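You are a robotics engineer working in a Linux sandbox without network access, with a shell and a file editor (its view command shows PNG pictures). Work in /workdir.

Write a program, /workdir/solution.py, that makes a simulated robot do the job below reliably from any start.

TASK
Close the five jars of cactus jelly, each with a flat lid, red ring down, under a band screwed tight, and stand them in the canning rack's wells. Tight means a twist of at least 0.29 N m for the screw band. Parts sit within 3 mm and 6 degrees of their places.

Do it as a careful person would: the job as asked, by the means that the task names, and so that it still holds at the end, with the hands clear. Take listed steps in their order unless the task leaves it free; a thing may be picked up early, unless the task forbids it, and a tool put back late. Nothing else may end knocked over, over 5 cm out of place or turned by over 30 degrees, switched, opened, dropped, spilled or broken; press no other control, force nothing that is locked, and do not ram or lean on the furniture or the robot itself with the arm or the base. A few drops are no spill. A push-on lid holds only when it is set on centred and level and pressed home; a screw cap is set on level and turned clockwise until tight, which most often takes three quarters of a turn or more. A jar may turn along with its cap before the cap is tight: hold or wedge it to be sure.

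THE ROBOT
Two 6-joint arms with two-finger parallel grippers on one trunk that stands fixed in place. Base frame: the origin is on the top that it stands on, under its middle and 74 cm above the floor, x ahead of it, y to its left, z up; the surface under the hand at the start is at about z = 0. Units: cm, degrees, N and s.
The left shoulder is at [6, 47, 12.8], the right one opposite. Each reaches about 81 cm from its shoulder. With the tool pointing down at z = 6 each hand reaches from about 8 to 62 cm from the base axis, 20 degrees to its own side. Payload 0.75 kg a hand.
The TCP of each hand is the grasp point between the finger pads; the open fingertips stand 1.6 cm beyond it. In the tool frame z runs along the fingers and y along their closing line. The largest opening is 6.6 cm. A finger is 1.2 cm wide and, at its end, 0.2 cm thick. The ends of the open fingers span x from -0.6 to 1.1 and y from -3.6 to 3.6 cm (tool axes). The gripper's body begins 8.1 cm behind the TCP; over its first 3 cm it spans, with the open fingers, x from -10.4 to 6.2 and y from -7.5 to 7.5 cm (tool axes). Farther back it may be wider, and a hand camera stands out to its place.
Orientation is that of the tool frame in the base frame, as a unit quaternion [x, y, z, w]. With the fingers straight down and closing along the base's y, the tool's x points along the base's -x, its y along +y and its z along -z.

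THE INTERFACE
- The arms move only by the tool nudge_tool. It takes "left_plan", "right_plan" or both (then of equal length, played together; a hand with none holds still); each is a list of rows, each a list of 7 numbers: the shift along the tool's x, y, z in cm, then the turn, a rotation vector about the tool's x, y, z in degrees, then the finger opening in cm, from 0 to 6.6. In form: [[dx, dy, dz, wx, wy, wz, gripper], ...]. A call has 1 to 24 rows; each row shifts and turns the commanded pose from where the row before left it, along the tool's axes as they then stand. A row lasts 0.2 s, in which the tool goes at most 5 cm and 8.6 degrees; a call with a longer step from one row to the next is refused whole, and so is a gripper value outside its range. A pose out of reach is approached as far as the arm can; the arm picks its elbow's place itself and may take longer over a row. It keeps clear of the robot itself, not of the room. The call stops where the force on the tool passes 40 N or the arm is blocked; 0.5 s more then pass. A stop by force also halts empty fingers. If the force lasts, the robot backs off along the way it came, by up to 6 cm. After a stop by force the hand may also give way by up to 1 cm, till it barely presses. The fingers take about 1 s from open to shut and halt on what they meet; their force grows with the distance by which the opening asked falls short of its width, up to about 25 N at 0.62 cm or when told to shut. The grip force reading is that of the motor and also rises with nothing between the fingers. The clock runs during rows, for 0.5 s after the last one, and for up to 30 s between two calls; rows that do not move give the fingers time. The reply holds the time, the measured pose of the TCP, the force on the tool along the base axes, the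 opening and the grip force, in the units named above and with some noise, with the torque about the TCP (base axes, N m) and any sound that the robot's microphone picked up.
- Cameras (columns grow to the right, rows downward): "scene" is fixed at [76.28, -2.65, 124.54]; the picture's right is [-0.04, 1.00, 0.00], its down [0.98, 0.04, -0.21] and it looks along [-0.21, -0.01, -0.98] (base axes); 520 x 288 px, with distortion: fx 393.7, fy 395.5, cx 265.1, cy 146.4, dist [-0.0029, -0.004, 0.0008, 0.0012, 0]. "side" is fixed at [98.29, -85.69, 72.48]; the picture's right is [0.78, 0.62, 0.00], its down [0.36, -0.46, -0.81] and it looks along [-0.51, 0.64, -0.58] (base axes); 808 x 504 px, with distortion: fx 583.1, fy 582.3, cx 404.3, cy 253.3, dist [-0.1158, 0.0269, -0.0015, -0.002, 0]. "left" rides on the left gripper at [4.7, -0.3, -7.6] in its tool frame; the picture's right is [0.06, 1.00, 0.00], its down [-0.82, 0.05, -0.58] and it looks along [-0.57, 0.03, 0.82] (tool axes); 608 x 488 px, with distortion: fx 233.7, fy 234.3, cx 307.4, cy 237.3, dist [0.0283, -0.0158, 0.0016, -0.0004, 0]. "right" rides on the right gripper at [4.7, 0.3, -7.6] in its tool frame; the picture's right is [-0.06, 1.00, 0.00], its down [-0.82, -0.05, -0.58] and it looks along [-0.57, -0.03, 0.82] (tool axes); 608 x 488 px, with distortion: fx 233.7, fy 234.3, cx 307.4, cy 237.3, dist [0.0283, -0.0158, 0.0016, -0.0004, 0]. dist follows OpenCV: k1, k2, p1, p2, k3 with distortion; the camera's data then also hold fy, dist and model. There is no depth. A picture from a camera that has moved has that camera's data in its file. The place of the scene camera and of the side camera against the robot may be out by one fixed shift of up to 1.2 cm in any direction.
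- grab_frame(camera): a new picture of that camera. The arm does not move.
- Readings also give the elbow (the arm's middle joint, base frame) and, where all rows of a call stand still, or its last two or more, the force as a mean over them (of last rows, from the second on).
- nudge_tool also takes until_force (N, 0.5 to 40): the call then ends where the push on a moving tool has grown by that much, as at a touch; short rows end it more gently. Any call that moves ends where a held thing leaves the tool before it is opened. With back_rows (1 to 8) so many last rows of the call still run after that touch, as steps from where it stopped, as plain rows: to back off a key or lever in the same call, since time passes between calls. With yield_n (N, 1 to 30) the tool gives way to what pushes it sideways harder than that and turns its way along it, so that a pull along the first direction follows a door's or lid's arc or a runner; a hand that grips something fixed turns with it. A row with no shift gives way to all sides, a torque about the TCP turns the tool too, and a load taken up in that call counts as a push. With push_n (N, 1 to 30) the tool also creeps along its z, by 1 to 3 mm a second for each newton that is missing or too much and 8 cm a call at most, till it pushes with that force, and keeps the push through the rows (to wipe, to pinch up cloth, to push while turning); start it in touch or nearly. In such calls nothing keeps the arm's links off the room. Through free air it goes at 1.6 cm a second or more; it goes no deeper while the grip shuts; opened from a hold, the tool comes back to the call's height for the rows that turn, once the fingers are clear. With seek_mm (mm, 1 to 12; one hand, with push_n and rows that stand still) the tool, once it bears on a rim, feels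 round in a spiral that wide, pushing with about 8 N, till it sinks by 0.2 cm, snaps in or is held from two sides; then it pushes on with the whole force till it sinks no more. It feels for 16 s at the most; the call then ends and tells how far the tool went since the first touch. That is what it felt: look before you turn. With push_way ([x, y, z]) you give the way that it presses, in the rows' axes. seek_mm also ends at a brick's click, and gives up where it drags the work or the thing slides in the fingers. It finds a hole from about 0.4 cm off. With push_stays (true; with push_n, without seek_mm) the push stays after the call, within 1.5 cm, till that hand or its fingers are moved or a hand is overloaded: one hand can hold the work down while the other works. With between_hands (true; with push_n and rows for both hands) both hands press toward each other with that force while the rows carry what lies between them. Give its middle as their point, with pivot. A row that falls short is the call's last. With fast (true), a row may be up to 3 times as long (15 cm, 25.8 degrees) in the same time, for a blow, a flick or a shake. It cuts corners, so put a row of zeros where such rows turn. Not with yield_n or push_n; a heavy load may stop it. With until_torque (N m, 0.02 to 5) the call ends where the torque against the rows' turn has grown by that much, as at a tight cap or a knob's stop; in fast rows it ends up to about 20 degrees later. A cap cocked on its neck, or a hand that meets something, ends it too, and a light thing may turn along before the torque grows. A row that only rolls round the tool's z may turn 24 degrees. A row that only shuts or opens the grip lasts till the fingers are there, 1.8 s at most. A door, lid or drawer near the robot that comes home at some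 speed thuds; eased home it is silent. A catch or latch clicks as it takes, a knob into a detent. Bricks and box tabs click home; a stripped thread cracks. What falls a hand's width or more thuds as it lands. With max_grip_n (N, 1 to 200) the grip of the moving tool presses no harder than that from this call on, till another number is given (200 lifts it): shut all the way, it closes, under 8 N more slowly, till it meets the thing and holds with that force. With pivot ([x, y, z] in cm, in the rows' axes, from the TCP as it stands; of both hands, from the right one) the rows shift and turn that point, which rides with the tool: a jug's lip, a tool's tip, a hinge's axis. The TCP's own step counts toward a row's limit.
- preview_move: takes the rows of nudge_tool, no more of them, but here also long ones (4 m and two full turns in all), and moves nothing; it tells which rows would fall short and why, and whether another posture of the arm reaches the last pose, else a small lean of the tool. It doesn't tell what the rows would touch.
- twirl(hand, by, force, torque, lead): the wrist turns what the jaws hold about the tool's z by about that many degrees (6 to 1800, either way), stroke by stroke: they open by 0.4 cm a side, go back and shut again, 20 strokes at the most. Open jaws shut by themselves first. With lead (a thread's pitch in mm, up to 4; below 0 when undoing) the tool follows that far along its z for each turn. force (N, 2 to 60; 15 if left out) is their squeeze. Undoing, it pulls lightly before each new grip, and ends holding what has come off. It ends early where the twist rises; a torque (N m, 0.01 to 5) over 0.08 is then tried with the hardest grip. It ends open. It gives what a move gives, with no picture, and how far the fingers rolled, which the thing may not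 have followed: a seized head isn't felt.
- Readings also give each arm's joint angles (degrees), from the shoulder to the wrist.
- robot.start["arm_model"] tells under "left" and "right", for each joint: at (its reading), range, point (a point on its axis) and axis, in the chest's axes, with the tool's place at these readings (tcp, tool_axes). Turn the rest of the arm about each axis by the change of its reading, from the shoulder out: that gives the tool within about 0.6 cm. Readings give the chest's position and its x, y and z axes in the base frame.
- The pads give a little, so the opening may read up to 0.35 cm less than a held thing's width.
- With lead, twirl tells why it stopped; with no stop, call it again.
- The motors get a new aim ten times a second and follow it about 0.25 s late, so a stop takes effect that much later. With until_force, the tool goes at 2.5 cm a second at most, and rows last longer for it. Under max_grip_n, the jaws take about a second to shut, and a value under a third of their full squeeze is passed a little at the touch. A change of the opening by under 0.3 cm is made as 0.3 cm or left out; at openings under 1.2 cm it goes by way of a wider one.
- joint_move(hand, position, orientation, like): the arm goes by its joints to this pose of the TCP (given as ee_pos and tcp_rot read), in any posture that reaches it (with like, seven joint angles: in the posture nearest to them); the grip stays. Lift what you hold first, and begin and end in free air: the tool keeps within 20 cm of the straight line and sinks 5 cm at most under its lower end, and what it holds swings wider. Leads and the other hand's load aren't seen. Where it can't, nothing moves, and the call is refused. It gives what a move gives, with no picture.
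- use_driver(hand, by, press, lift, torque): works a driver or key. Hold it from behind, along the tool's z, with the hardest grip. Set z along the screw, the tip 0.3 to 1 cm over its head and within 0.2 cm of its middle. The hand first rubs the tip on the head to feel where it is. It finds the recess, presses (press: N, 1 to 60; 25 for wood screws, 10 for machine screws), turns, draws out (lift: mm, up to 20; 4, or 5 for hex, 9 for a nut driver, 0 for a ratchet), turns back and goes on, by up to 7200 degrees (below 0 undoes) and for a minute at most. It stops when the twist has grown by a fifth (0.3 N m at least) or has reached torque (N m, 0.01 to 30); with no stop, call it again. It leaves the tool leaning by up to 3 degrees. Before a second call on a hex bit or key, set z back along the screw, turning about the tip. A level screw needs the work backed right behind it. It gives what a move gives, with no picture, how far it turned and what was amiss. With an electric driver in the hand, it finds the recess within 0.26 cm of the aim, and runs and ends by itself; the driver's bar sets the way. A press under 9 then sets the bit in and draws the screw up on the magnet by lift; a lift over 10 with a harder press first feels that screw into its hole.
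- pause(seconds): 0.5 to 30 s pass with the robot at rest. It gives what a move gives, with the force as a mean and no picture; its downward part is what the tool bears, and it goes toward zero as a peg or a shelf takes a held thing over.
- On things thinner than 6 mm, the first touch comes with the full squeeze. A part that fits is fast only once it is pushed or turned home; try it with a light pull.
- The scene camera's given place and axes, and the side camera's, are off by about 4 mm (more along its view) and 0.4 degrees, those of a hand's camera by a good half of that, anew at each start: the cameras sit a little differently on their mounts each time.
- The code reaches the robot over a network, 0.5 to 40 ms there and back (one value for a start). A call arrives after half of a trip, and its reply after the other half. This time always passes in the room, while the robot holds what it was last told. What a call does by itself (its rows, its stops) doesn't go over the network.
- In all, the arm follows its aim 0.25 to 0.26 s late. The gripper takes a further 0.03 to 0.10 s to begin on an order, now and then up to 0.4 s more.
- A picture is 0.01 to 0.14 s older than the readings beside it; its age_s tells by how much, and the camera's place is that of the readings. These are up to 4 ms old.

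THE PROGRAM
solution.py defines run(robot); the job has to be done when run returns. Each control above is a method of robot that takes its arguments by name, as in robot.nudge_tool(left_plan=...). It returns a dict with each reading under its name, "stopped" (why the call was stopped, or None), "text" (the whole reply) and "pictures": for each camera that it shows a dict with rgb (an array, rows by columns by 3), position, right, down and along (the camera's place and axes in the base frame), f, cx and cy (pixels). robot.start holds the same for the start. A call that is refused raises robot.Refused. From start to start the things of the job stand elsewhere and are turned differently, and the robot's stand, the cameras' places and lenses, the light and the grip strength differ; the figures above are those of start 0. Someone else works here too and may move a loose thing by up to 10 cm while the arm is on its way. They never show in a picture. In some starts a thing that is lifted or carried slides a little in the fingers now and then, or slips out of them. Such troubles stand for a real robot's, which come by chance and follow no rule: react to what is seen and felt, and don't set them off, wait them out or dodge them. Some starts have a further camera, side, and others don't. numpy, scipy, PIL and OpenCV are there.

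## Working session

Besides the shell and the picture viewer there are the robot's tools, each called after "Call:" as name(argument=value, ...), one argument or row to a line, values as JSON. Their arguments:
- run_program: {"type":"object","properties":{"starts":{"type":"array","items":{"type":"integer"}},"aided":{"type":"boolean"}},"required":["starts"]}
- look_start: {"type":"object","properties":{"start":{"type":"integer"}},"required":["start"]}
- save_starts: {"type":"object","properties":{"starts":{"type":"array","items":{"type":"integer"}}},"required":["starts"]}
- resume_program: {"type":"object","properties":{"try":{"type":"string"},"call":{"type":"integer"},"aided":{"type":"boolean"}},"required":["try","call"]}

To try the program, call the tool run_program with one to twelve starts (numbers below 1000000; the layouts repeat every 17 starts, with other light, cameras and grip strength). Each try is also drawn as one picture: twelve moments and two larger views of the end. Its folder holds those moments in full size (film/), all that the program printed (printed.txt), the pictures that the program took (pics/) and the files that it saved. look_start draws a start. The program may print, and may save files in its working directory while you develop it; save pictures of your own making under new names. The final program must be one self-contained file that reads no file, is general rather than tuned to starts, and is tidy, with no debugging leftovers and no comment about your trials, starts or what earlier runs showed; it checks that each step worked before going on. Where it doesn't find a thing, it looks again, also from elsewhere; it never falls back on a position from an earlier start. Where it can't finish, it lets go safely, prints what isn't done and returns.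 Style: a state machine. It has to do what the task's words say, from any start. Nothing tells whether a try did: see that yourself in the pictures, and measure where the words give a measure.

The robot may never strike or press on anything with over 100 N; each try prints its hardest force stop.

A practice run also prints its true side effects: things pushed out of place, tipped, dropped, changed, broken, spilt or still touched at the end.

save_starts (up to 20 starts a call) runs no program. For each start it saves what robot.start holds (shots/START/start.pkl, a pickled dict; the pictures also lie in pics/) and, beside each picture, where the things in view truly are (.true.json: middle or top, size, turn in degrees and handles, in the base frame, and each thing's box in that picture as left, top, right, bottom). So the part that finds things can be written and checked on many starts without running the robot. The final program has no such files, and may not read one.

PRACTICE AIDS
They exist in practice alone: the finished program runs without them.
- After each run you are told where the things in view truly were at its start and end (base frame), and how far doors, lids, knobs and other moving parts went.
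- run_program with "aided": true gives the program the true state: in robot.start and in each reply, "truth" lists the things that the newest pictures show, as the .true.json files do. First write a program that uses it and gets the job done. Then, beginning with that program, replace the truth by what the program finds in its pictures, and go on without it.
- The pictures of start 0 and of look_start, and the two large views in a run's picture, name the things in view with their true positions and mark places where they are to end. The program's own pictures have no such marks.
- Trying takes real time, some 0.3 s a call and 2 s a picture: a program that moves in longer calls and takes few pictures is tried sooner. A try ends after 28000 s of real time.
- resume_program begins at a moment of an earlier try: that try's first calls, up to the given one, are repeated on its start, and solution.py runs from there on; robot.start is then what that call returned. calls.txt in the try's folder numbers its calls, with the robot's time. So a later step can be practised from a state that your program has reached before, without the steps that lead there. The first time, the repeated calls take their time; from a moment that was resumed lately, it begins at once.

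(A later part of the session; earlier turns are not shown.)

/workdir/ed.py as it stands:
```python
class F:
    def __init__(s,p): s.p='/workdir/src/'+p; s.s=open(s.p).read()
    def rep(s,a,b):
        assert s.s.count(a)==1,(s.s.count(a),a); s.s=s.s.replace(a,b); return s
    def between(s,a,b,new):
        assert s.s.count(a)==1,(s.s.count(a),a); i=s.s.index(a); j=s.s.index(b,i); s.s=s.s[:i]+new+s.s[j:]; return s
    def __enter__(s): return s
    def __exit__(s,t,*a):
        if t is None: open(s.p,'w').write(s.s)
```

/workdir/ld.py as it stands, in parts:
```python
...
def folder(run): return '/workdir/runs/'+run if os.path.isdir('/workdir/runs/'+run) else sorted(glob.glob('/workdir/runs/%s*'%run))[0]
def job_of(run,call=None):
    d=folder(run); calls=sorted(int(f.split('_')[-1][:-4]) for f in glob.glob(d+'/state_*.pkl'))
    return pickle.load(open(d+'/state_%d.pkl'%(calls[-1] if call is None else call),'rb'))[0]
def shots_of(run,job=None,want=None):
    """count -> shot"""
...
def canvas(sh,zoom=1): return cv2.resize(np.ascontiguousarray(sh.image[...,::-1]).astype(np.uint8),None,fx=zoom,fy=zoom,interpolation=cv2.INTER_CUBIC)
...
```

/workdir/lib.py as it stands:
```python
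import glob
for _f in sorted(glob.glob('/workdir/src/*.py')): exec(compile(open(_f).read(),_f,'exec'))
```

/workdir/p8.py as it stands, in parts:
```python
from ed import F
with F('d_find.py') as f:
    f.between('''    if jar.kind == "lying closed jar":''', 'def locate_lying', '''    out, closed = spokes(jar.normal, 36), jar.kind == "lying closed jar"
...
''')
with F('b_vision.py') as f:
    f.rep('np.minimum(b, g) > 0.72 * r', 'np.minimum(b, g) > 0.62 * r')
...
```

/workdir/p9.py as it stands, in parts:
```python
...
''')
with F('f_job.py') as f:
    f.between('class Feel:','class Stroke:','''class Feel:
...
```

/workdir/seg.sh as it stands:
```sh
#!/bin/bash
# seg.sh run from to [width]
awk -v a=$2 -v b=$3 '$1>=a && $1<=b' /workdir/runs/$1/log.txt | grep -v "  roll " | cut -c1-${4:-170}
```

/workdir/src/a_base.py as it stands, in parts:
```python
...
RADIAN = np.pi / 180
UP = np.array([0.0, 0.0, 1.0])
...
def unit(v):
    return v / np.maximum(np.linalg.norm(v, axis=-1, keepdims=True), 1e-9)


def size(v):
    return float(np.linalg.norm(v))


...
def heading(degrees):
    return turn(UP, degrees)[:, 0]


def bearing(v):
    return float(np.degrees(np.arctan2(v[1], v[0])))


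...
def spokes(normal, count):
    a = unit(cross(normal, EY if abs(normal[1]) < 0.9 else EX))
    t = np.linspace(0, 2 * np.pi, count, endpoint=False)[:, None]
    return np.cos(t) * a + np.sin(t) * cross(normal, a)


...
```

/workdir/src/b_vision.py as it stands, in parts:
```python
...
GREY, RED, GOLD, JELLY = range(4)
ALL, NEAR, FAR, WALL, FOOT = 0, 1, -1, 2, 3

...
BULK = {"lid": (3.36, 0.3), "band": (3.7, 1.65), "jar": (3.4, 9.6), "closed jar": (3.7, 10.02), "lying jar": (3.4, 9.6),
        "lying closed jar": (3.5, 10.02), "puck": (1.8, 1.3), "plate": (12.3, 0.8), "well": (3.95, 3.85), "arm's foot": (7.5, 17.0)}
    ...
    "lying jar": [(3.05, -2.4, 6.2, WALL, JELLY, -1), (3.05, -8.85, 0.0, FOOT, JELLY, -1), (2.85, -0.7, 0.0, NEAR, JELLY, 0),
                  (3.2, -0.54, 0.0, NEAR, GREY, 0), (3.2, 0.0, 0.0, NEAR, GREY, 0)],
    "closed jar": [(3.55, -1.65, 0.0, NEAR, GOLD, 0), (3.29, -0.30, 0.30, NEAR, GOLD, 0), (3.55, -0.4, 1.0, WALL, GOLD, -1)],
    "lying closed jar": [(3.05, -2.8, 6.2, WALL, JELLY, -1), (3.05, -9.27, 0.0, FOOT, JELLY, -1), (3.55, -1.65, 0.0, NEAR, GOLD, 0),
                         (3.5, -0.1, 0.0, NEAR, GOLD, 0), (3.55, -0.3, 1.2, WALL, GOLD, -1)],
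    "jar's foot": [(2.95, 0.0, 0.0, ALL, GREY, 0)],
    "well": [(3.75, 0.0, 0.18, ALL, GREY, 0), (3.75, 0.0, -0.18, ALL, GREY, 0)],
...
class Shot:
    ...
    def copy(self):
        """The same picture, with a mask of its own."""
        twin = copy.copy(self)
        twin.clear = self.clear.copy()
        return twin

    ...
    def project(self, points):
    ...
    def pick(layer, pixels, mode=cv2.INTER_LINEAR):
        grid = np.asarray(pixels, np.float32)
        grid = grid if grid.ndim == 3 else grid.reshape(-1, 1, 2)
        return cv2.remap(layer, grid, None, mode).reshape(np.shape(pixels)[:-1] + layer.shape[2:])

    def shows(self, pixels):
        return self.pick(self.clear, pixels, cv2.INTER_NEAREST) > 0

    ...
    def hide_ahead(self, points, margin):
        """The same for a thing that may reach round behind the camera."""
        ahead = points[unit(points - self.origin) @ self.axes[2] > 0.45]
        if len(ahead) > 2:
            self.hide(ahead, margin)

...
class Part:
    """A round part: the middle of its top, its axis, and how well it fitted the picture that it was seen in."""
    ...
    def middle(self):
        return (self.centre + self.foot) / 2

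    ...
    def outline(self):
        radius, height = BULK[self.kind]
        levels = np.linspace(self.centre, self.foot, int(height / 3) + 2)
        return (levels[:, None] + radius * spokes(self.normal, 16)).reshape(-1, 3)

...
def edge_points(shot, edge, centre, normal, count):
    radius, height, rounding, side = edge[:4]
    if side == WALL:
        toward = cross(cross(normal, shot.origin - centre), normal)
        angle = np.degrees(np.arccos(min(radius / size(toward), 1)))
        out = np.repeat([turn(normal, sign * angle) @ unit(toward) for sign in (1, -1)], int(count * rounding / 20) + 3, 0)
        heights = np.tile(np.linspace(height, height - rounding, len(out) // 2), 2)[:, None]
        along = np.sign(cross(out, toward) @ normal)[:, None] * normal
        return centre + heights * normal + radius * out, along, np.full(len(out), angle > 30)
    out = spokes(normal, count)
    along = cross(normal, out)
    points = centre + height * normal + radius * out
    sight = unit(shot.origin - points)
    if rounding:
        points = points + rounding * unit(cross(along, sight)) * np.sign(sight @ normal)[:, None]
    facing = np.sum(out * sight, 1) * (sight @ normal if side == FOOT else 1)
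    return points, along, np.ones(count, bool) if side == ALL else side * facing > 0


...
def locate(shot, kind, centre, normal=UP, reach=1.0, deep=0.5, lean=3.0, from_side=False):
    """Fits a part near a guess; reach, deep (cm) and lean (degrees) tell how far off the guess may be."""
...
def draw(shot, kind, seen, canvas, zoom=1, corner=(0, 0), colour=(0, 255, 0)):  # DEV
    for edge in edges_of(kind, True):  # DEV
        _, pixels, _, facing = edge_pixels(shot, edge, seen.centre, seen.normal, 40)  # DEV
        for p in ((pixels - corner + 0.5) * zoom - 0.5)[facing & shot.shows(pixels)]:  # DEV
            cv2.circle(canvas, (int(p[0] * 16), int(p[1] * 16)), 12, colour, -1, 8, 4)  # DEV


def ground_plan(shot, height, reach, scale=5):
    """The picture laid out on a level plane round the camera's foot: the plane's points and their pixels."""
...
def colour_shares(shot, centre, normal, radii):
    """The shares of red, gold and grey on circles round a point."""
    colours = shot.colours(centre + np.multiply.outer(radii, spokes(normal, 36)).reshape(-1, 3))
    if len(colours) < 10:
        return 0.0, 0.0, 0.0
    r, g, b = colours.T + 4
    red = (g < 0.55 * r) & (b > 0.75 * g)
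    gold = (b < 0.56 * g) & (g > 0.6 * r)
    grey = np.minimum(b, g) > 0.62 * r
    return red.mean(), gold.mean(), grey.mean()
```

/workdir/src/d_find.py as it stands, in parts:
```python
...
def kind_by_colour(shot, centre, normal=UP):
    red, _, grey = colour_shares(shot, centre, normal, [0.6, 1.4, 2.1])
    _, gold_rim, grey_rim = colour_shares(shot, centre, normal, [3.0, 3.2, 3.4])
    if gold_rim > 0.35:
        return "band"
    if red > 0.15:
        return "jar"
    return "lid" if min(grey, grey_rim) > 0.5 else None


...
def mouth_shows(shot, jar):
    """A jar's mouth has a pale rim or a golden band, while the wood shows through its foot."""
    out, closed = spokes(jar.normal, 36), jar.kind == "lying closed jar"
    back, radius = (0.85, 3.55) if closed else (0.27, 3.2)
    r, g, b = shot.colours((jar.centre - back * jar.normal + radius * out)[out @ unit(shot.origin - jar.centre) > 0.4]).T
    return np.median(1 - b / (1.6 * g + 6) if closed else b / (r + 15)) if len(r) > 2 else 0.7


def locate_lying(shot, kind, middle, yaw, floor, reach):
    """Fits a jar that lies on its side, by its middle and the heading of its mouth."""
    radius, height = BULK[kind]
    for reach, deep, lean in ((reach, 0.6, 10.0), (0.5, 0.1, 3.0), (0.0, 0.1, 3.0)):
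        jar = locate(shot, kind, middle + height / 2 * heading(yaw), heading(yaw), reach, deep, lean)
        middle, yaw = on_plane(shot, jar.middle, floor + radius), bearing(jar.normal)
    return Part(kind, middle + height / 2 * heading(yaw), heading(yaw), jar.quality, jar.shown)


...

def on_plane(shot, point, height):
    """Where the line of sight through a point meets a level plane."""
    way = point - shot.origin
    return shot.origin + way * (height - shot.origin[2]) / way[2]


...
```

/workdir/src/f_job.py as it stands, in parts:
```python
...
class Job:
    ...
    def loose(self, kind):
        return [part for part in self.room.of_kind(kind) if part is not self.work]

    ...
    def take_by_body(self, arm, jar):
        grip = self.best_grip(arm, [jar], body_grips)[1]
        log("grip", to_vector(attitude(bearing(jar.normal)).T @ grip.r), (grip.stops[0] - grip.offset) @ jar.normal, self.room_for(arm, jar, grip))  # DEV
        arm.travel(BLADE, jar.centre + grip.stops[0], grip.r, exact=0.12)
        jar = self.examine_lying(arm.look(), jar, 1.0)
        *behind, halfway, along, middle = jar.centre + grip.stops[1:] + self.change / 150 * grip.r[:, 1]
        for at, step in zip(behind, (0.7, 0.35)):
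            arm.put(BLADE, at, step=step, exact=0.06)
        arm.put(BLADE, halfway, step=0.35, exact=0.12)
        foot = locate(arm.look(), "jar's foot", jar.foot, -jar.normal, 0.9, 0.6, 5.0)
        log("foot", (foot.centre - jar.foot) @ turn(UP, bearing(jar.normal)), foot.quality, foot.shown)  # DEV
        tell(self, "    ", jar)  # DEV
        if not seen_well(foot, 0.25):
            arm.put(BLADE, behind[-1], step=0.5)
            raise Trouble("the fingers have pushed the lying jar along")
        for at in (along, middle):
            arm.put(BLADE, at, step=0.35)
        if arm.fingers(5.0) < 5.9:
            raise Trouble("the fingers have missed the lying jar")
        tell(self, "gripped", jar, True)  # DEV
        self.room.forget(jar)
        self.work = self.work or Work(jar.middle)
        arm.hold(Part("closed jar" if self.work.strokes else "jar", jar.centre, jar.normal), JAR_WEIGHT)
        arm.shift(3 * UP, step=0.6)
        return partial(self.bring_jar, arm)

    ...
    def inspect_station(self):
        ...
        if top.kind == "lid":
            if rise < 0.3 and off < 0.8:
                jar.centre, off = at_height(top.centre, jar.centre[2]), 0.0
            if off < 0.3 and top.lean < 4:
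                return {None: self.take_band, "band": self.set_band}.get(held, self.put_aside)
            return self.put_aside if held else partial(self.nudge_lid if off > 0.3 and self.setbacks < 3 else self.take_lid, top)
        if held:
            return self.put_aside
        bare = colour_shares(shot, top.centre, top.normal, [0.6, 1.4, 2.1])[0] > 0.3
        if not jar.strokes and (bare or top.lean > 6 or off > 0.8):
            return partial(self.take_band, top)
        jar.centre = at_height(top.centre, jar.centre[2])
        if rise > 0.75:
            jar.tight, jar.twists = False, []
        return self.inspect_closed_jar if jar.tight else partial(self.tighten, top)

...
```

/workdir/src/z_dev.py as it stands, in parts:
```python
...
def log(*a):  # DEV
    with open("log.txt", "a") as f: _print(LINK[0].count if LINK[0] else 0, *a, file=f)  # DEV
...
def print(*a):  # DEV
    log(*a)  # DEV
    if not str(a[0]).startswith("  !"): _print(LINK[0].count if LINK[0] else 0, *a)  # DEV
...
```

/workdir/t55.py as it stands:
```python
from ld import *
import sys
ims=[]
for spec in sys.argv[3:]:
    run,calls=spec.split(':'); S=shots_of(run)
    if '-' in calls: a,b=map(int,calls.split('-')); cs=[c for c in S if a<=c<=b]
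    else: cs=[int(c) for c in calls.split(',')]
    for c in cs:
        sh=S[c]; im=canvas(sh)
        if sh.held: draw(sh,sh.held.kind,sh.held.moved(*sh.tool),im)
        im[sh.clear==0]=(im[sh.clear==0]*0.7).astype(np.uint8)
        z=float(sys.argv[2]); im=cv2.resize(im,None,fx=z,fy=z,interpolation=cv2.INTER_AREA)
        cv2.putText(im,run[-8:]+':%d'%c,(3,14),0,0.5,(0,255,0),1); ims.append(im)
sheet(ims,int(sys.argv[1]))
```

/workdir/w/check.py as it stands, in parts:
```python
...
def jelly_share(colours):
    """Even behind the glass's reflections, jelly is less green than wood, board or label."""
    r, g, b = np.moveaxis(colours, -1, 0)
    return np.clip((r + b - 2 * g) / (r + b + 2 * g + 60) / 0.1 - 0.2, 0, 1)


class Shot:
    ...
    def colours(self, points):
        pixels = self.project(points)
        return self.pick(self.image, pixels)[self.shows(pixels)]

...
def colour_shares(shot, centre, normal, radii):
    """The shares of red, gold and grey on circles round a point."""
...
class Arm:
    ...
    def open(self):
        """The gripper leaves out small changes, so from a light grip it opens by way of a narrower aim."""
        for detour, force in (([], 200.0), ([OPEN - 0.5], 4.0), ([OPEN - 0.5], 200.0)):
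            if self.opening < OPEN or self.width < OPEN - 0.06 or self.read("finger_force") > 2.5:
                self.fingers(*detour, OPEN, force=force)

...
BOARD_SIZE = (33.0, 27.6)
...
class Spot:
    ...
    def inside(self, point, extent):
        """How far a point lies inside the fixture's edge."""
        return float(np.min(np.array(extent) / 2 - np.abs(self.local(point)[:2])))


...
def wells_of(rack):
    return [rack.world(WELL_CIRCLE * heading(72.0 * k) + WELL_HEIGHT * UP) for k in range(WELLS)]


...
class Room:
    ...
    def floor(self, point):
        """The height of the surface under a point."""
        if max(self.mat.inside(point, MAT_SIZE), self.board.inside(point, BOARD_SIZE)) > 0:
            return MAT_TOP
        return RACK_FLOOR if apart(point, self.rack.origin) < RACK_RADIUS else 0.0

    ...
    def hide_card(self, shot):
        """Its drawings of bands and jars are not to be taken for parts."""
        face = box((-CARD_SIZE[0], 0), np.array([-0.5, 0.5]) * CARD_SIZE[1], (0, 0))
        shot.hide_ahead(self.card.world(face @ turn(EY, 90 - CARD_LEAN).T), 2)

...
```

```bash
cd /workdir && python - <<'E'
from ld import *
for run,a,b in (('095_start231',1013,1056),('095_start236',105,135)):
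    S=shots_of(run,want=lambda c,h:a<=c<=b); print(run,[(c,s.hand[0],s.origin.round()) for c,s in S.items()])
E
python t55.py 3 0.8 095_start236:109,129,131,134 095_start231:1017,1052 2>&1 | tail -1
```

```text
095_start231 [(1017, 'l', array([40., 10., 28.])), (1019, 'l', array([35.,  6., 27.])), (1021, 'l', array([36., 21., 28.])), (1023, 'l', array([50., 21., 26.])), (1027, 'l', array([12., 17., 20.])), (1031, 'l', array([18., 23., 28.])), (1033, 'l', array([35., 37., 28.])), (1035, 'l', array([54., 37., 28.])), (1037, 'l', array([36., 52., 28.])), (1039, 'l', array([55., 51., 28.])), (1042, 'r', array([39., -7., 23.])), (1044, 'r', array([38., -8., 26.])), (1046, 'r', array([ 38., -23.,  27.])), (1048, 'r', array([23., -6., 27.])), (1050, 'r', array([ 52., -26.,  26.])), (1052, 'r', array([ 42., -12.,  23.])), (1054, 'r', array([ 40., -15.,  33.])), (1056, 'r', array([ 40., -11.,  27.]))]
095_start236 [(109, 'r', array([ 42., -29.,  16.])), (115, 'l', array([40., 30., 10.])), (125, 'l', array([36., -4., 17.])), (127, 'l', array([36.,  8., 27.])), (129, 'l', array([36., 22., 28.])), (132, 'l', array([49., 21., 24.])), (134, 'l', array([46., 22., 35.]))]
KeyError: 131
```

```bash
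cd /workdir && python t55.py 3 0.8 095_start236:109,125,127 095_start231:1017,1019,1042 2>&1 | tail -1
```

```text
(no output)
```

View /workdir/w/a.png

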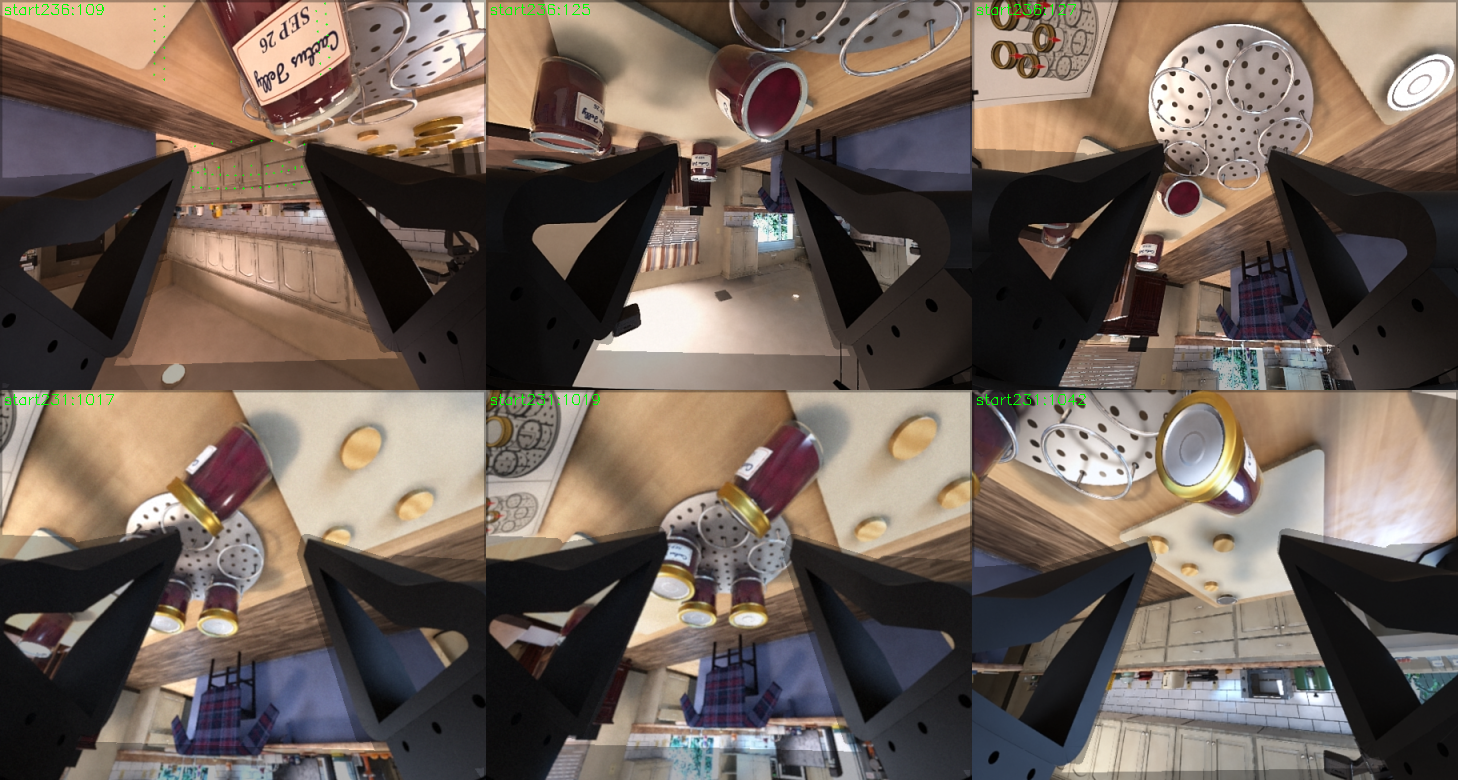

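```bash
cd /workdir && sed -n 1,14p src/e_room.py && sed -n '/^class Room/,$p' src/e_room.py; python t55.py 2 1 095_start225:137 095_start231:1050 095_start236:129 095_start232:247
```

```text
# ---------------------------------------------------------------- the fixtures

CARD_SIZE, CARD_LEAN = (30.4, 42.0), 28.0
MAT_SIZE, MAT_TOP = (32.8, 40.2), 1.0
BOARD_SIZE = (33.0, 27.6)
RACK_RADIUS, RACK_FLOOR = 12.3, 0.8
WELLS, WELL_CIRCLE, WELL_HEIGHT = 5, 8.33, 3.65


class Spot:
    """Where a fixture stands and how it is turned."""

class Room:
    """The fixtures and the loose parts as they were last seen."""

    def __init__(self):
        self.parts = []
        self.card = self.mat = self.board = self.rack = self.scene_pose = None

    def fit(self, scene, feet):
        """Finds the fixtures. The plates under the arms' feet tell where the scene camera truly is."""
        self.card = fit_outline(scene, "card", (28, -5, 0), (14, 16, 24))
        masked = scene.copy()
        self.hide_card(masked)
        errors = [camera_error(masked, *plate_edges(feet), (7, 7, 5, 3, 2, 1.5), most_roll) for most_roll in (0.0, 1.0)]
        shift, roll, _ = max(errors, key=lambda error: error[2])
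        log("scene", shift, roll, _)  # DEV
        scene.origin, scene.axes = self.scene_pose = scene.origin + shift, scene.axes @ turn(scene.axes[2], roll).T
        self.card = fit_outline(scene, "card", (*self.card.origin[:2], self.card.yaw), (2.5, 2.5, 3))
        self.mat = fit_outline(scene, "mat", (52, 28, 0), (14, 14, 15))
        self.board = fit_outline(scene, "board", (52, -40, 0), (14, 14, 15))
        self.rack = self.rack_in(scene)

    def rack_in(self, scene):
        scene.origin, scene.axes = self.scene_pose
        return fit_outline(scene, "rack", (50, -5, 0), (20, 20, 0))

    def floor(self, point):
        """The height of the surface under a point."""
        if max(self.mat.inside(point, MAT_SIZE), self.board.inside(point, BOARD_SIZE)) > 0:
            return MAT_TOP
        return RACK_FLOOR if apart(point, self.rack.origin) < RACK_RADIUS else 0.0

    def card_distance(self, points):
        half = np.array([*CARD_SIZE, 1.0]) / 2
        return beyond(np.abs(self.card.local(points) @ turn(EY, 90 - CARD_LEAN) + half * [1, 0, 1]) - half).min()

    def distance(self, points, spare=()):
        """The least distance of these points from the card, the rack and the parts, but for the spared ones."""
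        card = self.card_distance(points)
        solids = [part for part in self.parts if part not in spare]
        if self.rack not in spare and points[:, 2].min() < WELL_HEIGHT + 3:
            solids += [Part("plate", self.rack.origin + RACK_FLOOR * UP), *(Part("well", well + 0.2 * UP) for well in wells_of(self.rack))]
        return float(min([card, 5 * card, *(solid.distance(points).min() for solid in solids)]))

    def hide_card(self, shot):
        """Its drawings of bands and jars are not to be taken for parts."""
        face = box((-CARD_SIZE[0], 0), np.array([-0.5, 0.5]) * CARD_SIZE[1], (0, 0))
        shot.hide_ahead(self.card.world(face @ turn(EY, 90 - CARD_LEAN).T), 2)

    def of_kind(self, *kinds):
        return [part for part in self.parts if part.kind in kinds]

    def at(self, part):
        """What is now known to be in a part's place."""
        return next((known for known in self.of_kind(part.kind) if apart(known.centre, part.centre) < 3.5), part)

    def forget(self, *parts):
        self.parts = [part for part in self.parts if part not in parts]

    def learn(self, part):
        """Takes note of a part, in place of whatever was known to be there."""
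        self.forget(*[known for known in self.parts if apart(known.middle, part.middle) < 3.5])
        self.parts.append(part)
        return part
```

View /workdir/w/a.png

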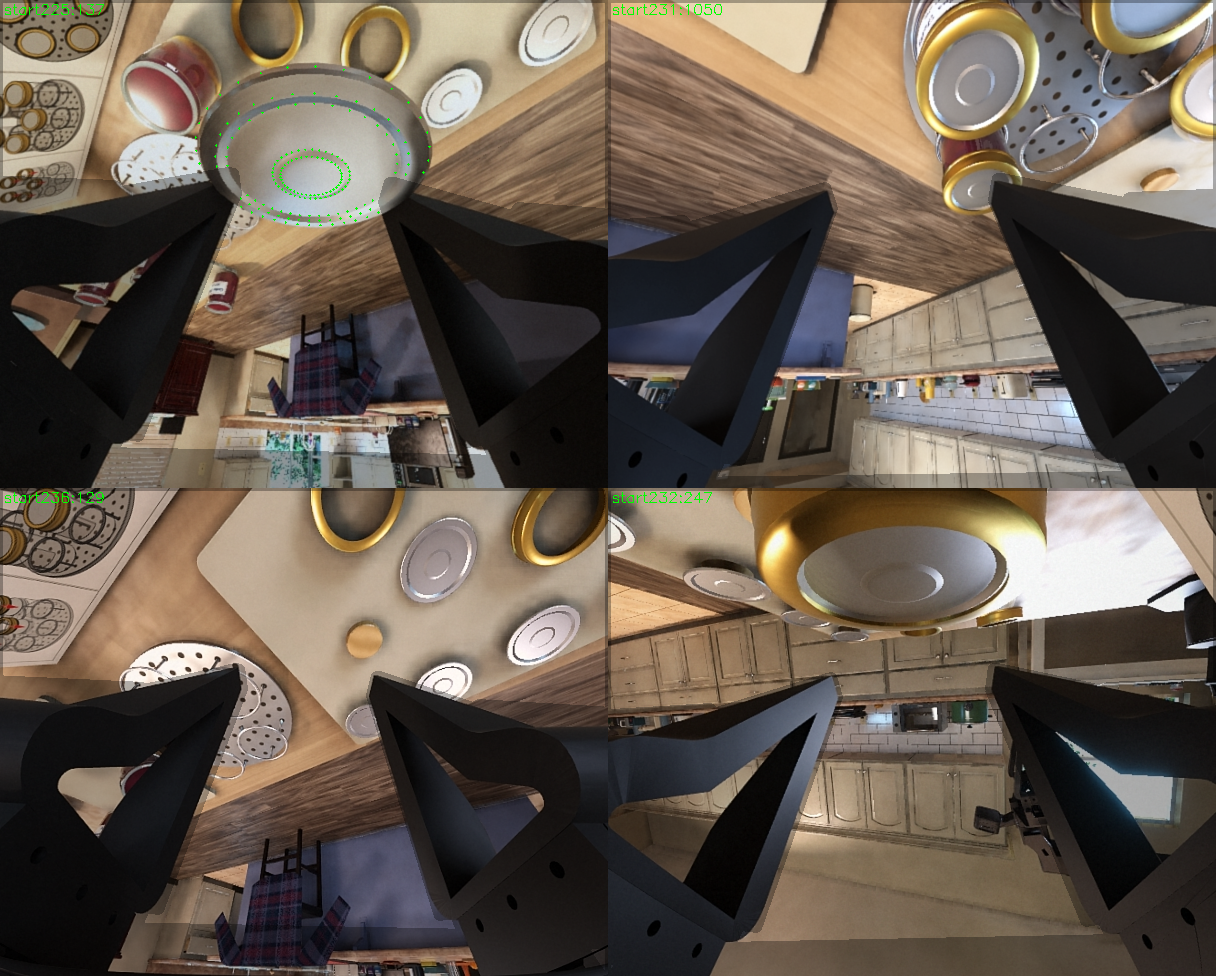

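```bash
cd /workdir && ./seg.sh 095_start232 232 270 200; ./seg.sh 095_start232 436 460 200;  ./seg.sh 095_start232 955 975 200; ./seg.sh 095_start230 705 730 200; ./seg.sh 095_start230 398 412 200;  ./seg.sh 095_start221 328 345 200
```

```text
232 twists [0.17 0.36 0.45 0.49 0.42] 0.133785320608909 [0.04 0.11 0.  ]
232 Band 1 has taken a twist of 0.43 N m.
232 == inspect_station t 386 real 642
235 work shows band off 0.39 rise 0.35 lean 0.2
235 top band [43.53  9.18 11.07] lean 0.2 q 0.79 1.00 
235 == inspect_closed_jar t 389 real 646
237 work shows band off 0.03 rise 0.39 lean 0.0
237 top band [43.56  9.17 11.12] lean 0.0 q 0.77 1.00 
237 plan [('0.40', 0, 'r', 62), ('0.60', 4, 'r', 62), ('0.44', 3, 'r', 54), ('0.53', 2, 'r', 62), ('0.59', 1, 'l', 54)]
237 == take_closed_jar t 391 real 658
240 well 0 [60.24 -6.21  3.65] moved [-0.05 -0.07  0.  ] [-0.02 -0.    0.03] {0: 0.67, 1: 0.65, 4: 0.56}
243 closed [-0.05 -0.2  -0.18] q 0.62 0.82
247 closed [ 0.28  0.39 -0.28] q 0.38 0.84
247 Trouble: the closed jar is not where it was
247 == regroup t 414 real 679
248 == next_step t 417 real 681
248 == inspect_closed_jar t 417 real 681
250 work shows band off 0.23 rise 0.31 lean 1.3
250 top band [43.49  8.95 11.  ] lean 1.3 q 0.85 1.00 
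250 plan [('0.43', 0, 'r', 54), ('0.60', 4, 'r', 62), ('0.44', 3, 'r', 54), ('0.53', 2, 'r', 62), ('0.59', 1, 'l', 54)]
250 == take_closed_jar t 420 real 692
252 well 0 [60.23 -6.22  3.65] moved [-0.01 -0.01  0.  ] [-0.01 -0.    0.03] {0: 0.7, 1: 0.63, 4: 0.57}
252   ! little room right 1.47
255 closed [ 0.03 -0.04  0.02] q 0.46 0.89
257 closed [ 0.21  0.34 -0.4 ] q 0.53 0.70
264 at [-0.12  0.09 -0.06] [1.2 1.4 2.6]
266 == stow t 449 real 731
266 route 6.2 False 4 0.58
436 twists [0.31 0.44 0.47 0.37] 0.1345002248159494 [0.05 0.14 0.  ]
436 Band 2 has taken a twist of 0.40 N m.
436 == inspect_station t 706 real 1177
439 work shows band off 0.43 rise 0.35 lean 0.2
439 top band [43.18  9.23 11.04] lean 0.2 q 0.79 1.00 
439 == inspect_closed_jar t 709 real 1183
441 work shows band off 0.01 rise 0.40 lean 0.1
441 top band [43.18  9.23 11.09] lean 0.1 q 0.76 1.00 
441 plan [('0.63', 4, 'r', 62), ('0.44', 3, 'r', 54), ('0.53', 2, 'r', 62), ('0.59', 1, 'l', 54)]
441 == take_closed_jar t 710 real 1192
444 well 4 [ 59.9  -15.94   3.65] moved [0.11 0.07 0.  ] [-0.    0.   -0.04] {1: 0.5, 4: 0.62}
447 closed [-0.01 -0.18 -0.21] q 0.63 0.83
449 closed [ 0.25  0.31 -0.19] q 0.35 0.83
449 Trouble: the closed jar is not where it was
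449 == regroup t 731 real 1216
450 == next_step t 733 real 1218
450 == inspect_closed_jar t 733 real 1218
452 work shows band off 0.21 rise 0.37 lean 1.4
452 top band [43.17  9.02 11.04] lean 1.4 q 0.84 1.00 
452 plan [('0.64', 4, 'r', 54), ('0.44', 3, 'r', 54), ('0.53', 2, 'r', 62), ('0.60', 1, 'l', 54)]
452 == take_closed_jar t 737 real 1228
454 well 4 [ 59.92 -15.98   3.65] moved [ 0.02 -0.04  0.  ] [ 0.   -0.   -0.14] {1: 0.6, 4: 0.56}
456 closed [-0.05 -0.02 -0.01] q 0.55 0.91
459 closed [ 0.34  0.44 -0.48] q 0.40 0.70
955 hold jar q 0.26 0.41 moved [-0.37  0.18 -0.2 ] 8.3 w 6.26 31.0 ahead/up [-1.75  2.63] True
955 hold jar q 0.39 0.42 moved [-0.22  0.2  -0.03] 12.0 w 6.26 31.0 ahead/up [-1.6  2.8] True
963 == next_step t 1584 real 2609
963 == take_jar t 1584 real 2609
965 examine jar [ 51.71 -43.61  10.66] lean 1.7 q 0.87 0.91 
969 examine jar [ 51.47 -43.82  11.66] lean 32.0 q 0.21 1.00 
969 Trouble: the jar is not where it was
969 == regroup t 1592 real 2620
969 == take_stock t 1592 real 2620
975 new jar [ 42.79 -44.83  10.61] lean 0.5 q 0.90 0.55 
975 == next_step t 1605 real 2636
975 == take_jar t 1605 real 2636
706 examine band [48.38 32.76  2.83] lean 1.2 q 0.68 1.00 
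719 hold band q 0.75 0.56 moved [-0.13  0.07  0.16] 1.9 w 0.79 33.3 ahead/up [0.4  0.67] True
719 hold band [48.44 32.68  5.97] lean 1.4 q 0.75 0.56 
719 == set_band t 1104 real 2031
723 hold band q 0.79 0.56 moved [-0.05  0.04 -0.09] 1.8 w 0.79 33.4 ahead/up [0.35 0.51] True
723 hold band [36.67 16.89 15.13] lean 1.7 q 0.79 0.56 
723 under it [ 0.05 -0.04  0.01] q 0.42 0.32
723 Trouble: the jar is not where it was
723 == regroup t 1109 real 2042
723 == take_stock t 1109 real 2042
725 work shows lid off 0.05 rise 0.12 lean 0.6
725 top lid [35.59 17.81 11.1 ] lean 0.6 q 0.63 1.00 
725 == next_step t 1112 real 2047
725 == inspect_station t 1112 real 2047
727 work shows lid off 0.11 rise 0.02 lean 1.3
727 top lid [35.59 17.75 11.  ] lean 1.3 q 0.62 1.00 
727 == set_band t 1114 real 2051
729 hold band q 0.75 0.56 moved [0.02 0.03 0.06] 0.5 w 0.79 33.3 ahead/up [0.33 0.57] True
729 hold band [36.83 16.75 15.24] lean 0.3 q 0.75 0.56 
729 under it [0.01 0.07 0.14] q 0.46 0.35
398 lowered [-0.09  0.07  0.06] [ 1.2 -1.6  3. ]
403 == inspect_station t 643 real 1169
406 work shows lid off 0.12 rise 0.14 lean 0.6
406 top lid [35.59 17.54 11.1 ] lean 0.6 q 0.82 1.00 
406 == take_band t 646 real 1173
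408 examine band [39.05 35.95  6.9 ] lean 29.5 q 0.16 0.91 
408 new band [38.42 28.99  2.94] lean 2.0 q 0.59 0.65 
408 Trouble: the band is not where it was
408 == regroup t 649 real 1180
409 == take_stock t 653 real 1184
411 work shows lid off 0.04 rise 0.16 lean 0.4
411 top lid [35.58 17.5  11.11] lean 0.4 q 0.84 1.00 
411 == next_step t 655 real 1188
411 == inspect_station t 655 real 1188
328 == next_step t 549 real 874
328 == inspect_station t 549 real 874
331 work shows jar off 0.21 rise 0.19 lean 1.1
331 top jar [35.45 16.46 10.79] lean 1.1 q 0.90 1.00 
331 == take_lid t 557 real 884
333 examine lid [58.85 16.9   2.57] lean 5.0 q 0.40 1.00 
333 new lid [58.78 16.95  2.52] lean 0.8 q 0.66 1.00 
333 Trouble: the lid is not where it was
333 == regroup t 560 real 891
334 == take_stock t 566 real 896
336 work shows jar off 0.01 rise 0.00 lean 1.5
336 top jar [35.44 16.47 10.79] lean 1.5 q 0.87 1.00 
336 == next_step t 568 real 901
336 == inspect_station t 568 real 901
338 work shows jar off 0.01 rise -0.01 lean 1.5
338 top jar [35.44 16.46 10.78] lean 1.5 q 0.87 1.00 
338 == take_lid t 570 real 904
340 examine lid [58.81 16.95  2.53] lean 1.0 q 0.67 1.00 
343 at [-0.   -0.09 -0.04] [10.4 -7.2 -3.3]
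```

```bash
cd /workdir && cat > t100.py <<'E'
from ld import *
import time,re
# colour rule on tops
import collections
res=collections.defaultdict(list)
for run in ['095_start%d'%s for s in (221,222,223,225,226,227,228,230,231,232,235)]:
    tops={}
    for l in open(folder(run)+'/log.txt'):
        m=re.match(r'(\d+) (top|examine) (\w+) \[([^\]]*)\] lean \S+ q (\S+)',l)
        if m: tops[int(m.group(1))]=(m.group(3),np.array(m.group(4).split(),float),float(m.group(5)))
    S=shots_of(run,want=lambda c,h:c in tops)
    for c,sh in S.items():
        k,at,q=tops[c]
        col=sh.colours(at+np.multiply.outer([0.6,1.4,2.1],spokes(UP,36)).reshape(-1,3))
        if len(col)>10: res[k].append((round(float((jelly_share(col)>0.75).mean()),2),round(float(colour_shares(sh,at,UP,[0.6,1.4,2.1])[0]),2),run[-3:],c,q))
for k,v in res.items():
    v.sort(); print(k,len(v),v[:6] if k=='jar' else v[-8:])
E
python t100.py
```

```text
band 342 [(0.0, 0.0, '235', 955, 0.67), (0.0, 0.0, '235', 1025, 0.85), (0.0, 0.0, '235', 1052, 0.65), (0.0, 0.0, '235', 1082, 0.72), (0.0, 0.0, '235', 1112, 0.75), (0.0, 0.0, '235', 1114, 0.74), (0.0, 0.0, '235', 1146, 0.67), (0.0, 0.01, '221', 1013, 0.63)]
lid 124 [(0.0, 0.0, '235', 389, 0.81), (0.0, 0.0, '235', 604, 0.59), (0.0, 0.0, '235', 633, 0.82), (0.0, 0.0, '235', 797, 0.68), (0.0, 0.0, '235', 832, 0.86), (0.0, 0.0, '235', 995, 0.7), (0.0, 0.0, '235', 1023, 0.86), (0.31, 0.14, '225', 137, 0.37)]
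jar 193 [(0.0, 0.0, '232', 969, 0.21), (0.26, 0.19, '228', 95, 0.46), (0.29, 0.17, '228', 312, 0.6), (0.31, 0.14, '228', 1023, 0.62), (0.32, 0.25, '223', 524, 0.71), (0.32, 0.25, '231', 120, 0.72)]
```

```bash
cd /workdir && python - <<'E'
from ed import F
with F('b_vision.py') as f:
    f.rep("ALL, NEAR, FAR, WALL, FOOT = 0, 1, -1, 2, 3","ALL, NEAR, FAR, WALL, FOOT, TOP = 0, 1, -1, 2, 3, 4")
    f.rep("""                  (3.2, -0.54, 0.0, NEAR, GREY, 0), (3.2, 0.0, 0.0, NEAR, GREY, 0)],""",
          """                  (3.2, -0.54, 0.0, NEAR, GREY, 0), (3.2, 0.0, 0.0, NEAR, GREY, 0), (2.82, 0.0, 0.0, TOP, GREY, 0)],""")
    f.rep("""(3.55, -0.3, 1.2, WALL, GOLD, -1)],
    "jar's foot\"""","""(3.55, -0.3, 1.2, WALL, GOLD, -1), (2.81, 0.0, 0.0, TOP, GOLD, 1)],
    "jar's foot\"""")
    f.rep("""    facing = np.sum(out * sight, 1) * (sight @ normal if side == FOOT else 1)
""","""    facing = sight @ normal - 0.3 if side == TOP else np.sum(out * sight, 1) * (sight @ normal if side == FOOT else 1)
""")
    f.rep("""    red = (g < 0.55 * r) & (b > 0.75 * g)
""","""    red = jelly_share(colours) > 0.75
""")
with F('d_find.py') as f:
    f.rep("    if red > 0.15:","    if red > 0.12:")
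    f.between("def locate_lying(","def on_plane(",'''def locate_lying(shot, jar, floor, reach):
    """Fits a jar near a guess. One that is taken to lie flat is kept on the floor; one that is propped up is free."""
    radius, height = BULK[jar.kind]
    flat = not jar.normal[2]
    for reach, deep, lean in ((reach, 0.6, 10.0), (0.5, 0.1, 3.0), (0.0, 0.1, 3.0)):
        jar = locate(shot, jar.kind, jar.centre, jar.normal, reach, deep if flat else deep + 0.4 * reach, lean if flat else 1.5 * lean)
        if flat:
            middle, jar.normal = on_plane(shot, jar.middle, floor + radius), heading(bearing(jar.normal))
            jar.centre = middle + height / 2 * jar.normal
    return jar


def jelly_patches(shot, reach):
    points, pixels = ground_plan(shot, BULK["jar"][0], reach, 2)
    jelly = cv2.GaussianBlur(np.float32(jelly_share(shot.pick(shot.image, pixels)) > 0.8) * shot.shows(pixels), (0, 0), 6)
    return points[(jelly == cv2.dilate(jelly, np.ones((13, 13)))) & (jelly > 0.2)]


def fallen_jar_at(shot, kind, patch, floor, leans):
    """A patch of jelly is tried as a jar that is turned every way. The leans are given with the heights of its middle."""
    def fit(middle, normal, reach):
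        return locate_lying(shot, Part(kind, middle + BULK[kind][1] / 2 * normal, normal), floor, reach)

    fits = [fit(on_plane(shot, patch, height), unit(heading(yaw) + rise * UP), 3.5) for rise, height in leans for yaw in range(0, 360, 20)]
    jar = max(fits, key=lambda fit: fit.quality * fit.shown)
    return max([jar, fit(jar.middle, -jar.normal, 0.6)], key=lambda way: mouth_shows(shot, way) + 0.3 * way.quality)


def lying_jars_in(shot, kind, floor):
    """The jars that lie flat, or propped up on something. floor gives the height under a point."""
    found = []
    for patch in jelly_patches(shot, 26):
        jar = fallen_jar_at(shot, kind, patch, floor(patch), [(0.0, 3.4)])
        propped = fallen_jar_at(shot, kind, patch, floor(patch), [(0.05, 7.0), (0.5, 5.2), (1.2, 5.6)])
        found.append((jar, propped))
    return found


''')
with F('f_job.py') as f:
    f.rep("[0.6, 1.4, 2.1])[0] > 0.3","[0.6, 1.4, 2.1])[0] > 0.15")
E
cat > t101.py <<'E'
from ld import *
import time
ims=[]
for run,call,kind,true,(a,b) in (('095_start236',129,'lying jar',[47.8,-18.9,5.4],(120,230)),('095_start231',1015,'lying closed jar',[45.1,3.6,5.1],(1016,1110))):
    job=job_of(run,call); S=shots_of(run,want=lambda c,h:a<=c<=b)
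    for c,sh in S.items():
        if size(sh.origin-true)>30 or not sh.shows(sh.project(np.array([true]))).all(): continue
        job.room.hide_card(sh); s=sh.copy()
        for j in (*job.stowed.values(),*job.loose('jar')): s.hide_ahead(j.outline(),3)
        t=time.time()
        for flat,pr in lying_jars_in(s,kind,job.room.floor):
            print(run[-3:],c,'flat',flat.middle,'%.2f %.2f'%(flat.quality,flat.shown),'| prop',pr.middle,pr.normal,'%.2f %.2f'%(pr.quality,pr.shown),'low %.1f'%pr.outline()[:,2].min(),'%.1fs'%(time.time()-t))
E
python t101.py
```

```text
236 125 flat [ 51.85 -20.18   4.4 ] 0.31 1.00 | prop [ 50.28 -20.81   3.67] [ 0.87 -0.12  0.47] 0.35 1.00 low -1.6 5.6s
231 1017 flat [44.95  4.07  3.5 ] 0.28 1.00 | prop [44.58  3.69  5.3 ] [ 0.04 -0.87  0.49] 0.53 1.00 low -0.2 5.0s
231 1019 flat [45.26  4.54  3.5 ] 0.26 1.00 | prop [44.64  3.71  5.16] [ 0.05 -0.87  0.49] 0.56 1.00 low -0.3 4.7s
231 1058 flat [44.49  6.84  3.5 ] 0.26 0.90 | prop [44.56  3.58  5.21] [ 0.03 -0.87  0.5 ] 0.55 1.00 low -0.3 4.4s
231 1079 flat [45.11  4.29  3.5 ] 0.30 1.00 | prop [44.59  3.65  5.35] [ 0.05 -0.86  0.5 ] 0.53 1.00 low -0.2 5.2s
231 1100 flat [46.19  4.16  3.5 ] 0.42 0.76 | prop [43.8   4.3   5.88] [ 0.21 -0.91  0.36] 0.45 0.68 low 0.8 5.3s
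231 1102 flat [46.07  3.3   3.5 ] 0.28 1.00 | prop [44.63  3.73  5.3 ] [ 0.04 -0.87  0.49] 0.56 1.00 low -0.2 4.8s
```

```bash
cd /workdir && cat > t102.py <<'E'
from ld import *
run='095_start236'; job=job_of(run,129); S=shots_of(run,want=lambda c,h:120<=c<=230)
print([(c,s.hand[0],s.origin.round()) for c,s in S.items()])
sh=S[125]; mid=np.array([47.8,-18.9,5.4]); ims=[]
for lean in (15,35,55):
    best=max((locate(sh,'jar',mid+4.8*n,n,1.5,1.5,15) for yaw in range(0,360,30) for n in [unit(np.sin(lean*RADIAN)*heading(yaw)+np.cos(lean*RADIAN)*UP)]),key=lambda f:f.quality)
    print(best.middle,best.normal,best.lean,best.quality)
    l=locate_lying(sh,Part('lying jar',best.centre,best.normal),0,0.6); print('  ',l.middle,l.normal,l.quality,l.shown)
im=canvas(sh,3); draw(sh,'lying jar',best,im,3); cv2.imwrite('w/a.png',im[:700,500:1500])
print(job.room.board.inside(best.foot,BOARD_SIZE), wells_of(job.room.rack))
E
python t102.py
```

```text
[(125, 'l', array([36., -4., 17.])), (127, 'l', array([36.,  8., 27.])), (129, 'l', array([36., 22., 28.])), (132, 'l', array([49., 21., 24.])), (134, 'l', array([46., 22., 35.])), (136, 'l', array([48., 20., 28.])), (138, 'l', array([50., 21., 26.])), (140, 'l', array([36., 21., 28.])), (142, 'l', array([55., 36., 28.])), (144, 'l', array([34.,  6., 27.])), (146, 'l', array([35., 36., 28.])), (148, 'l', array([21., 18., 29.])), (150, 'l', array([35., 35., 24.])), (152, 'l', array([32., 35., 35.])), (154, 'l', array([36., 38., 28.])), (156, 'l', array([36., 39., 28.])), (158, 'l', array([47., 47., 24.])), (160, 'l', array([44., 48., 35.])), (162, 'l', array([48., 42., 29.])), (164, 'l', array([56., 50., 28.])), (166, 'l', array([54., 35., 29.])), (168, 'l', array([36., 50., 28.])), (170, 'l', array([35., 35., 28.])), (172, 'l', array([49.,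 19., 26.])), (174, 'l', array([35., 20., 28.])), (176, 'l', array([45., 35., 24.])), (178, 'l', array([42., 34., 35.])), (180, 'l', array([49., 35., 24.])), (182, 'l', array([46., 34., 35.])), (184, 'l', array([50., 40., 28.])), (186, 'l', array([55., 39., 28.])), (188, 'l', array([36., 40., 28.])), (190, 'l', array([45., 47., 24.])), (192, 'l', array([42., 48., 35.])), (194, 'l', array([44., 44., 28.])), (196, 'l', array([35., 38., 28.])), (198, 'l', array([55., 37., 29.])), (200, 'l', array([34., 52., 27.])), (202, 'l', array([43., 48., 24.])), (204, 'l', array([40., 48., 35.])), (206, 'l', array([48., 47., 24.])), (208, 'l', array([45., 47., 35.])), (210, 'l', array([48., 47., 28.])), (212, 'l', array([55., 53., 29.])), (214, 'l', array([55., 37., 28.])), (216, 'l', array([35., 52., 28.])), (218, 'l', array([35., 38., 28.])), (220, 'l', array([45., 34., 24.])), (222, 'l', array([42., 35., 35.])), (224, 'l', array([45., 33., 28.])), (226, 'l', array([49., 29., 24.])), (228, 'l', array([46., 29., 35.]))]
[ 48.18 -20.12   5.34] [0.32 0.04 0.95] 18.572264061145155 0.3048780487804878
   [ 48.85 -20.43   5.6 ] [0.32 0.01 0.95] 0.2692307692307692 1.0
[ 47.74 -18.94   5.31] [0.03 0.73 0.68] 47.09402782458065 0.7987804878048781
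   [ 47.99 -19.52   4.71] [0.02 0.73 0.69] 0.39338235294117646 1.0
[ 47.73 -18.94   5.33] [0.03 0.73 0.68] 47.302779479373 0.8170731707317073
   [ 47.99 -19.52   4.72] [0.02 0.73 0.69] 0.39338235294117646 1.0
1.0820411797934035 [array([54.59, -9.21,  3.65]), array([54.39,  0.58,  3.65]), array([45.02,  3.42,  3.65]), array([39.42, -4.62,  3.65]), array([ 45.34, -12.42,   3.65])]
```

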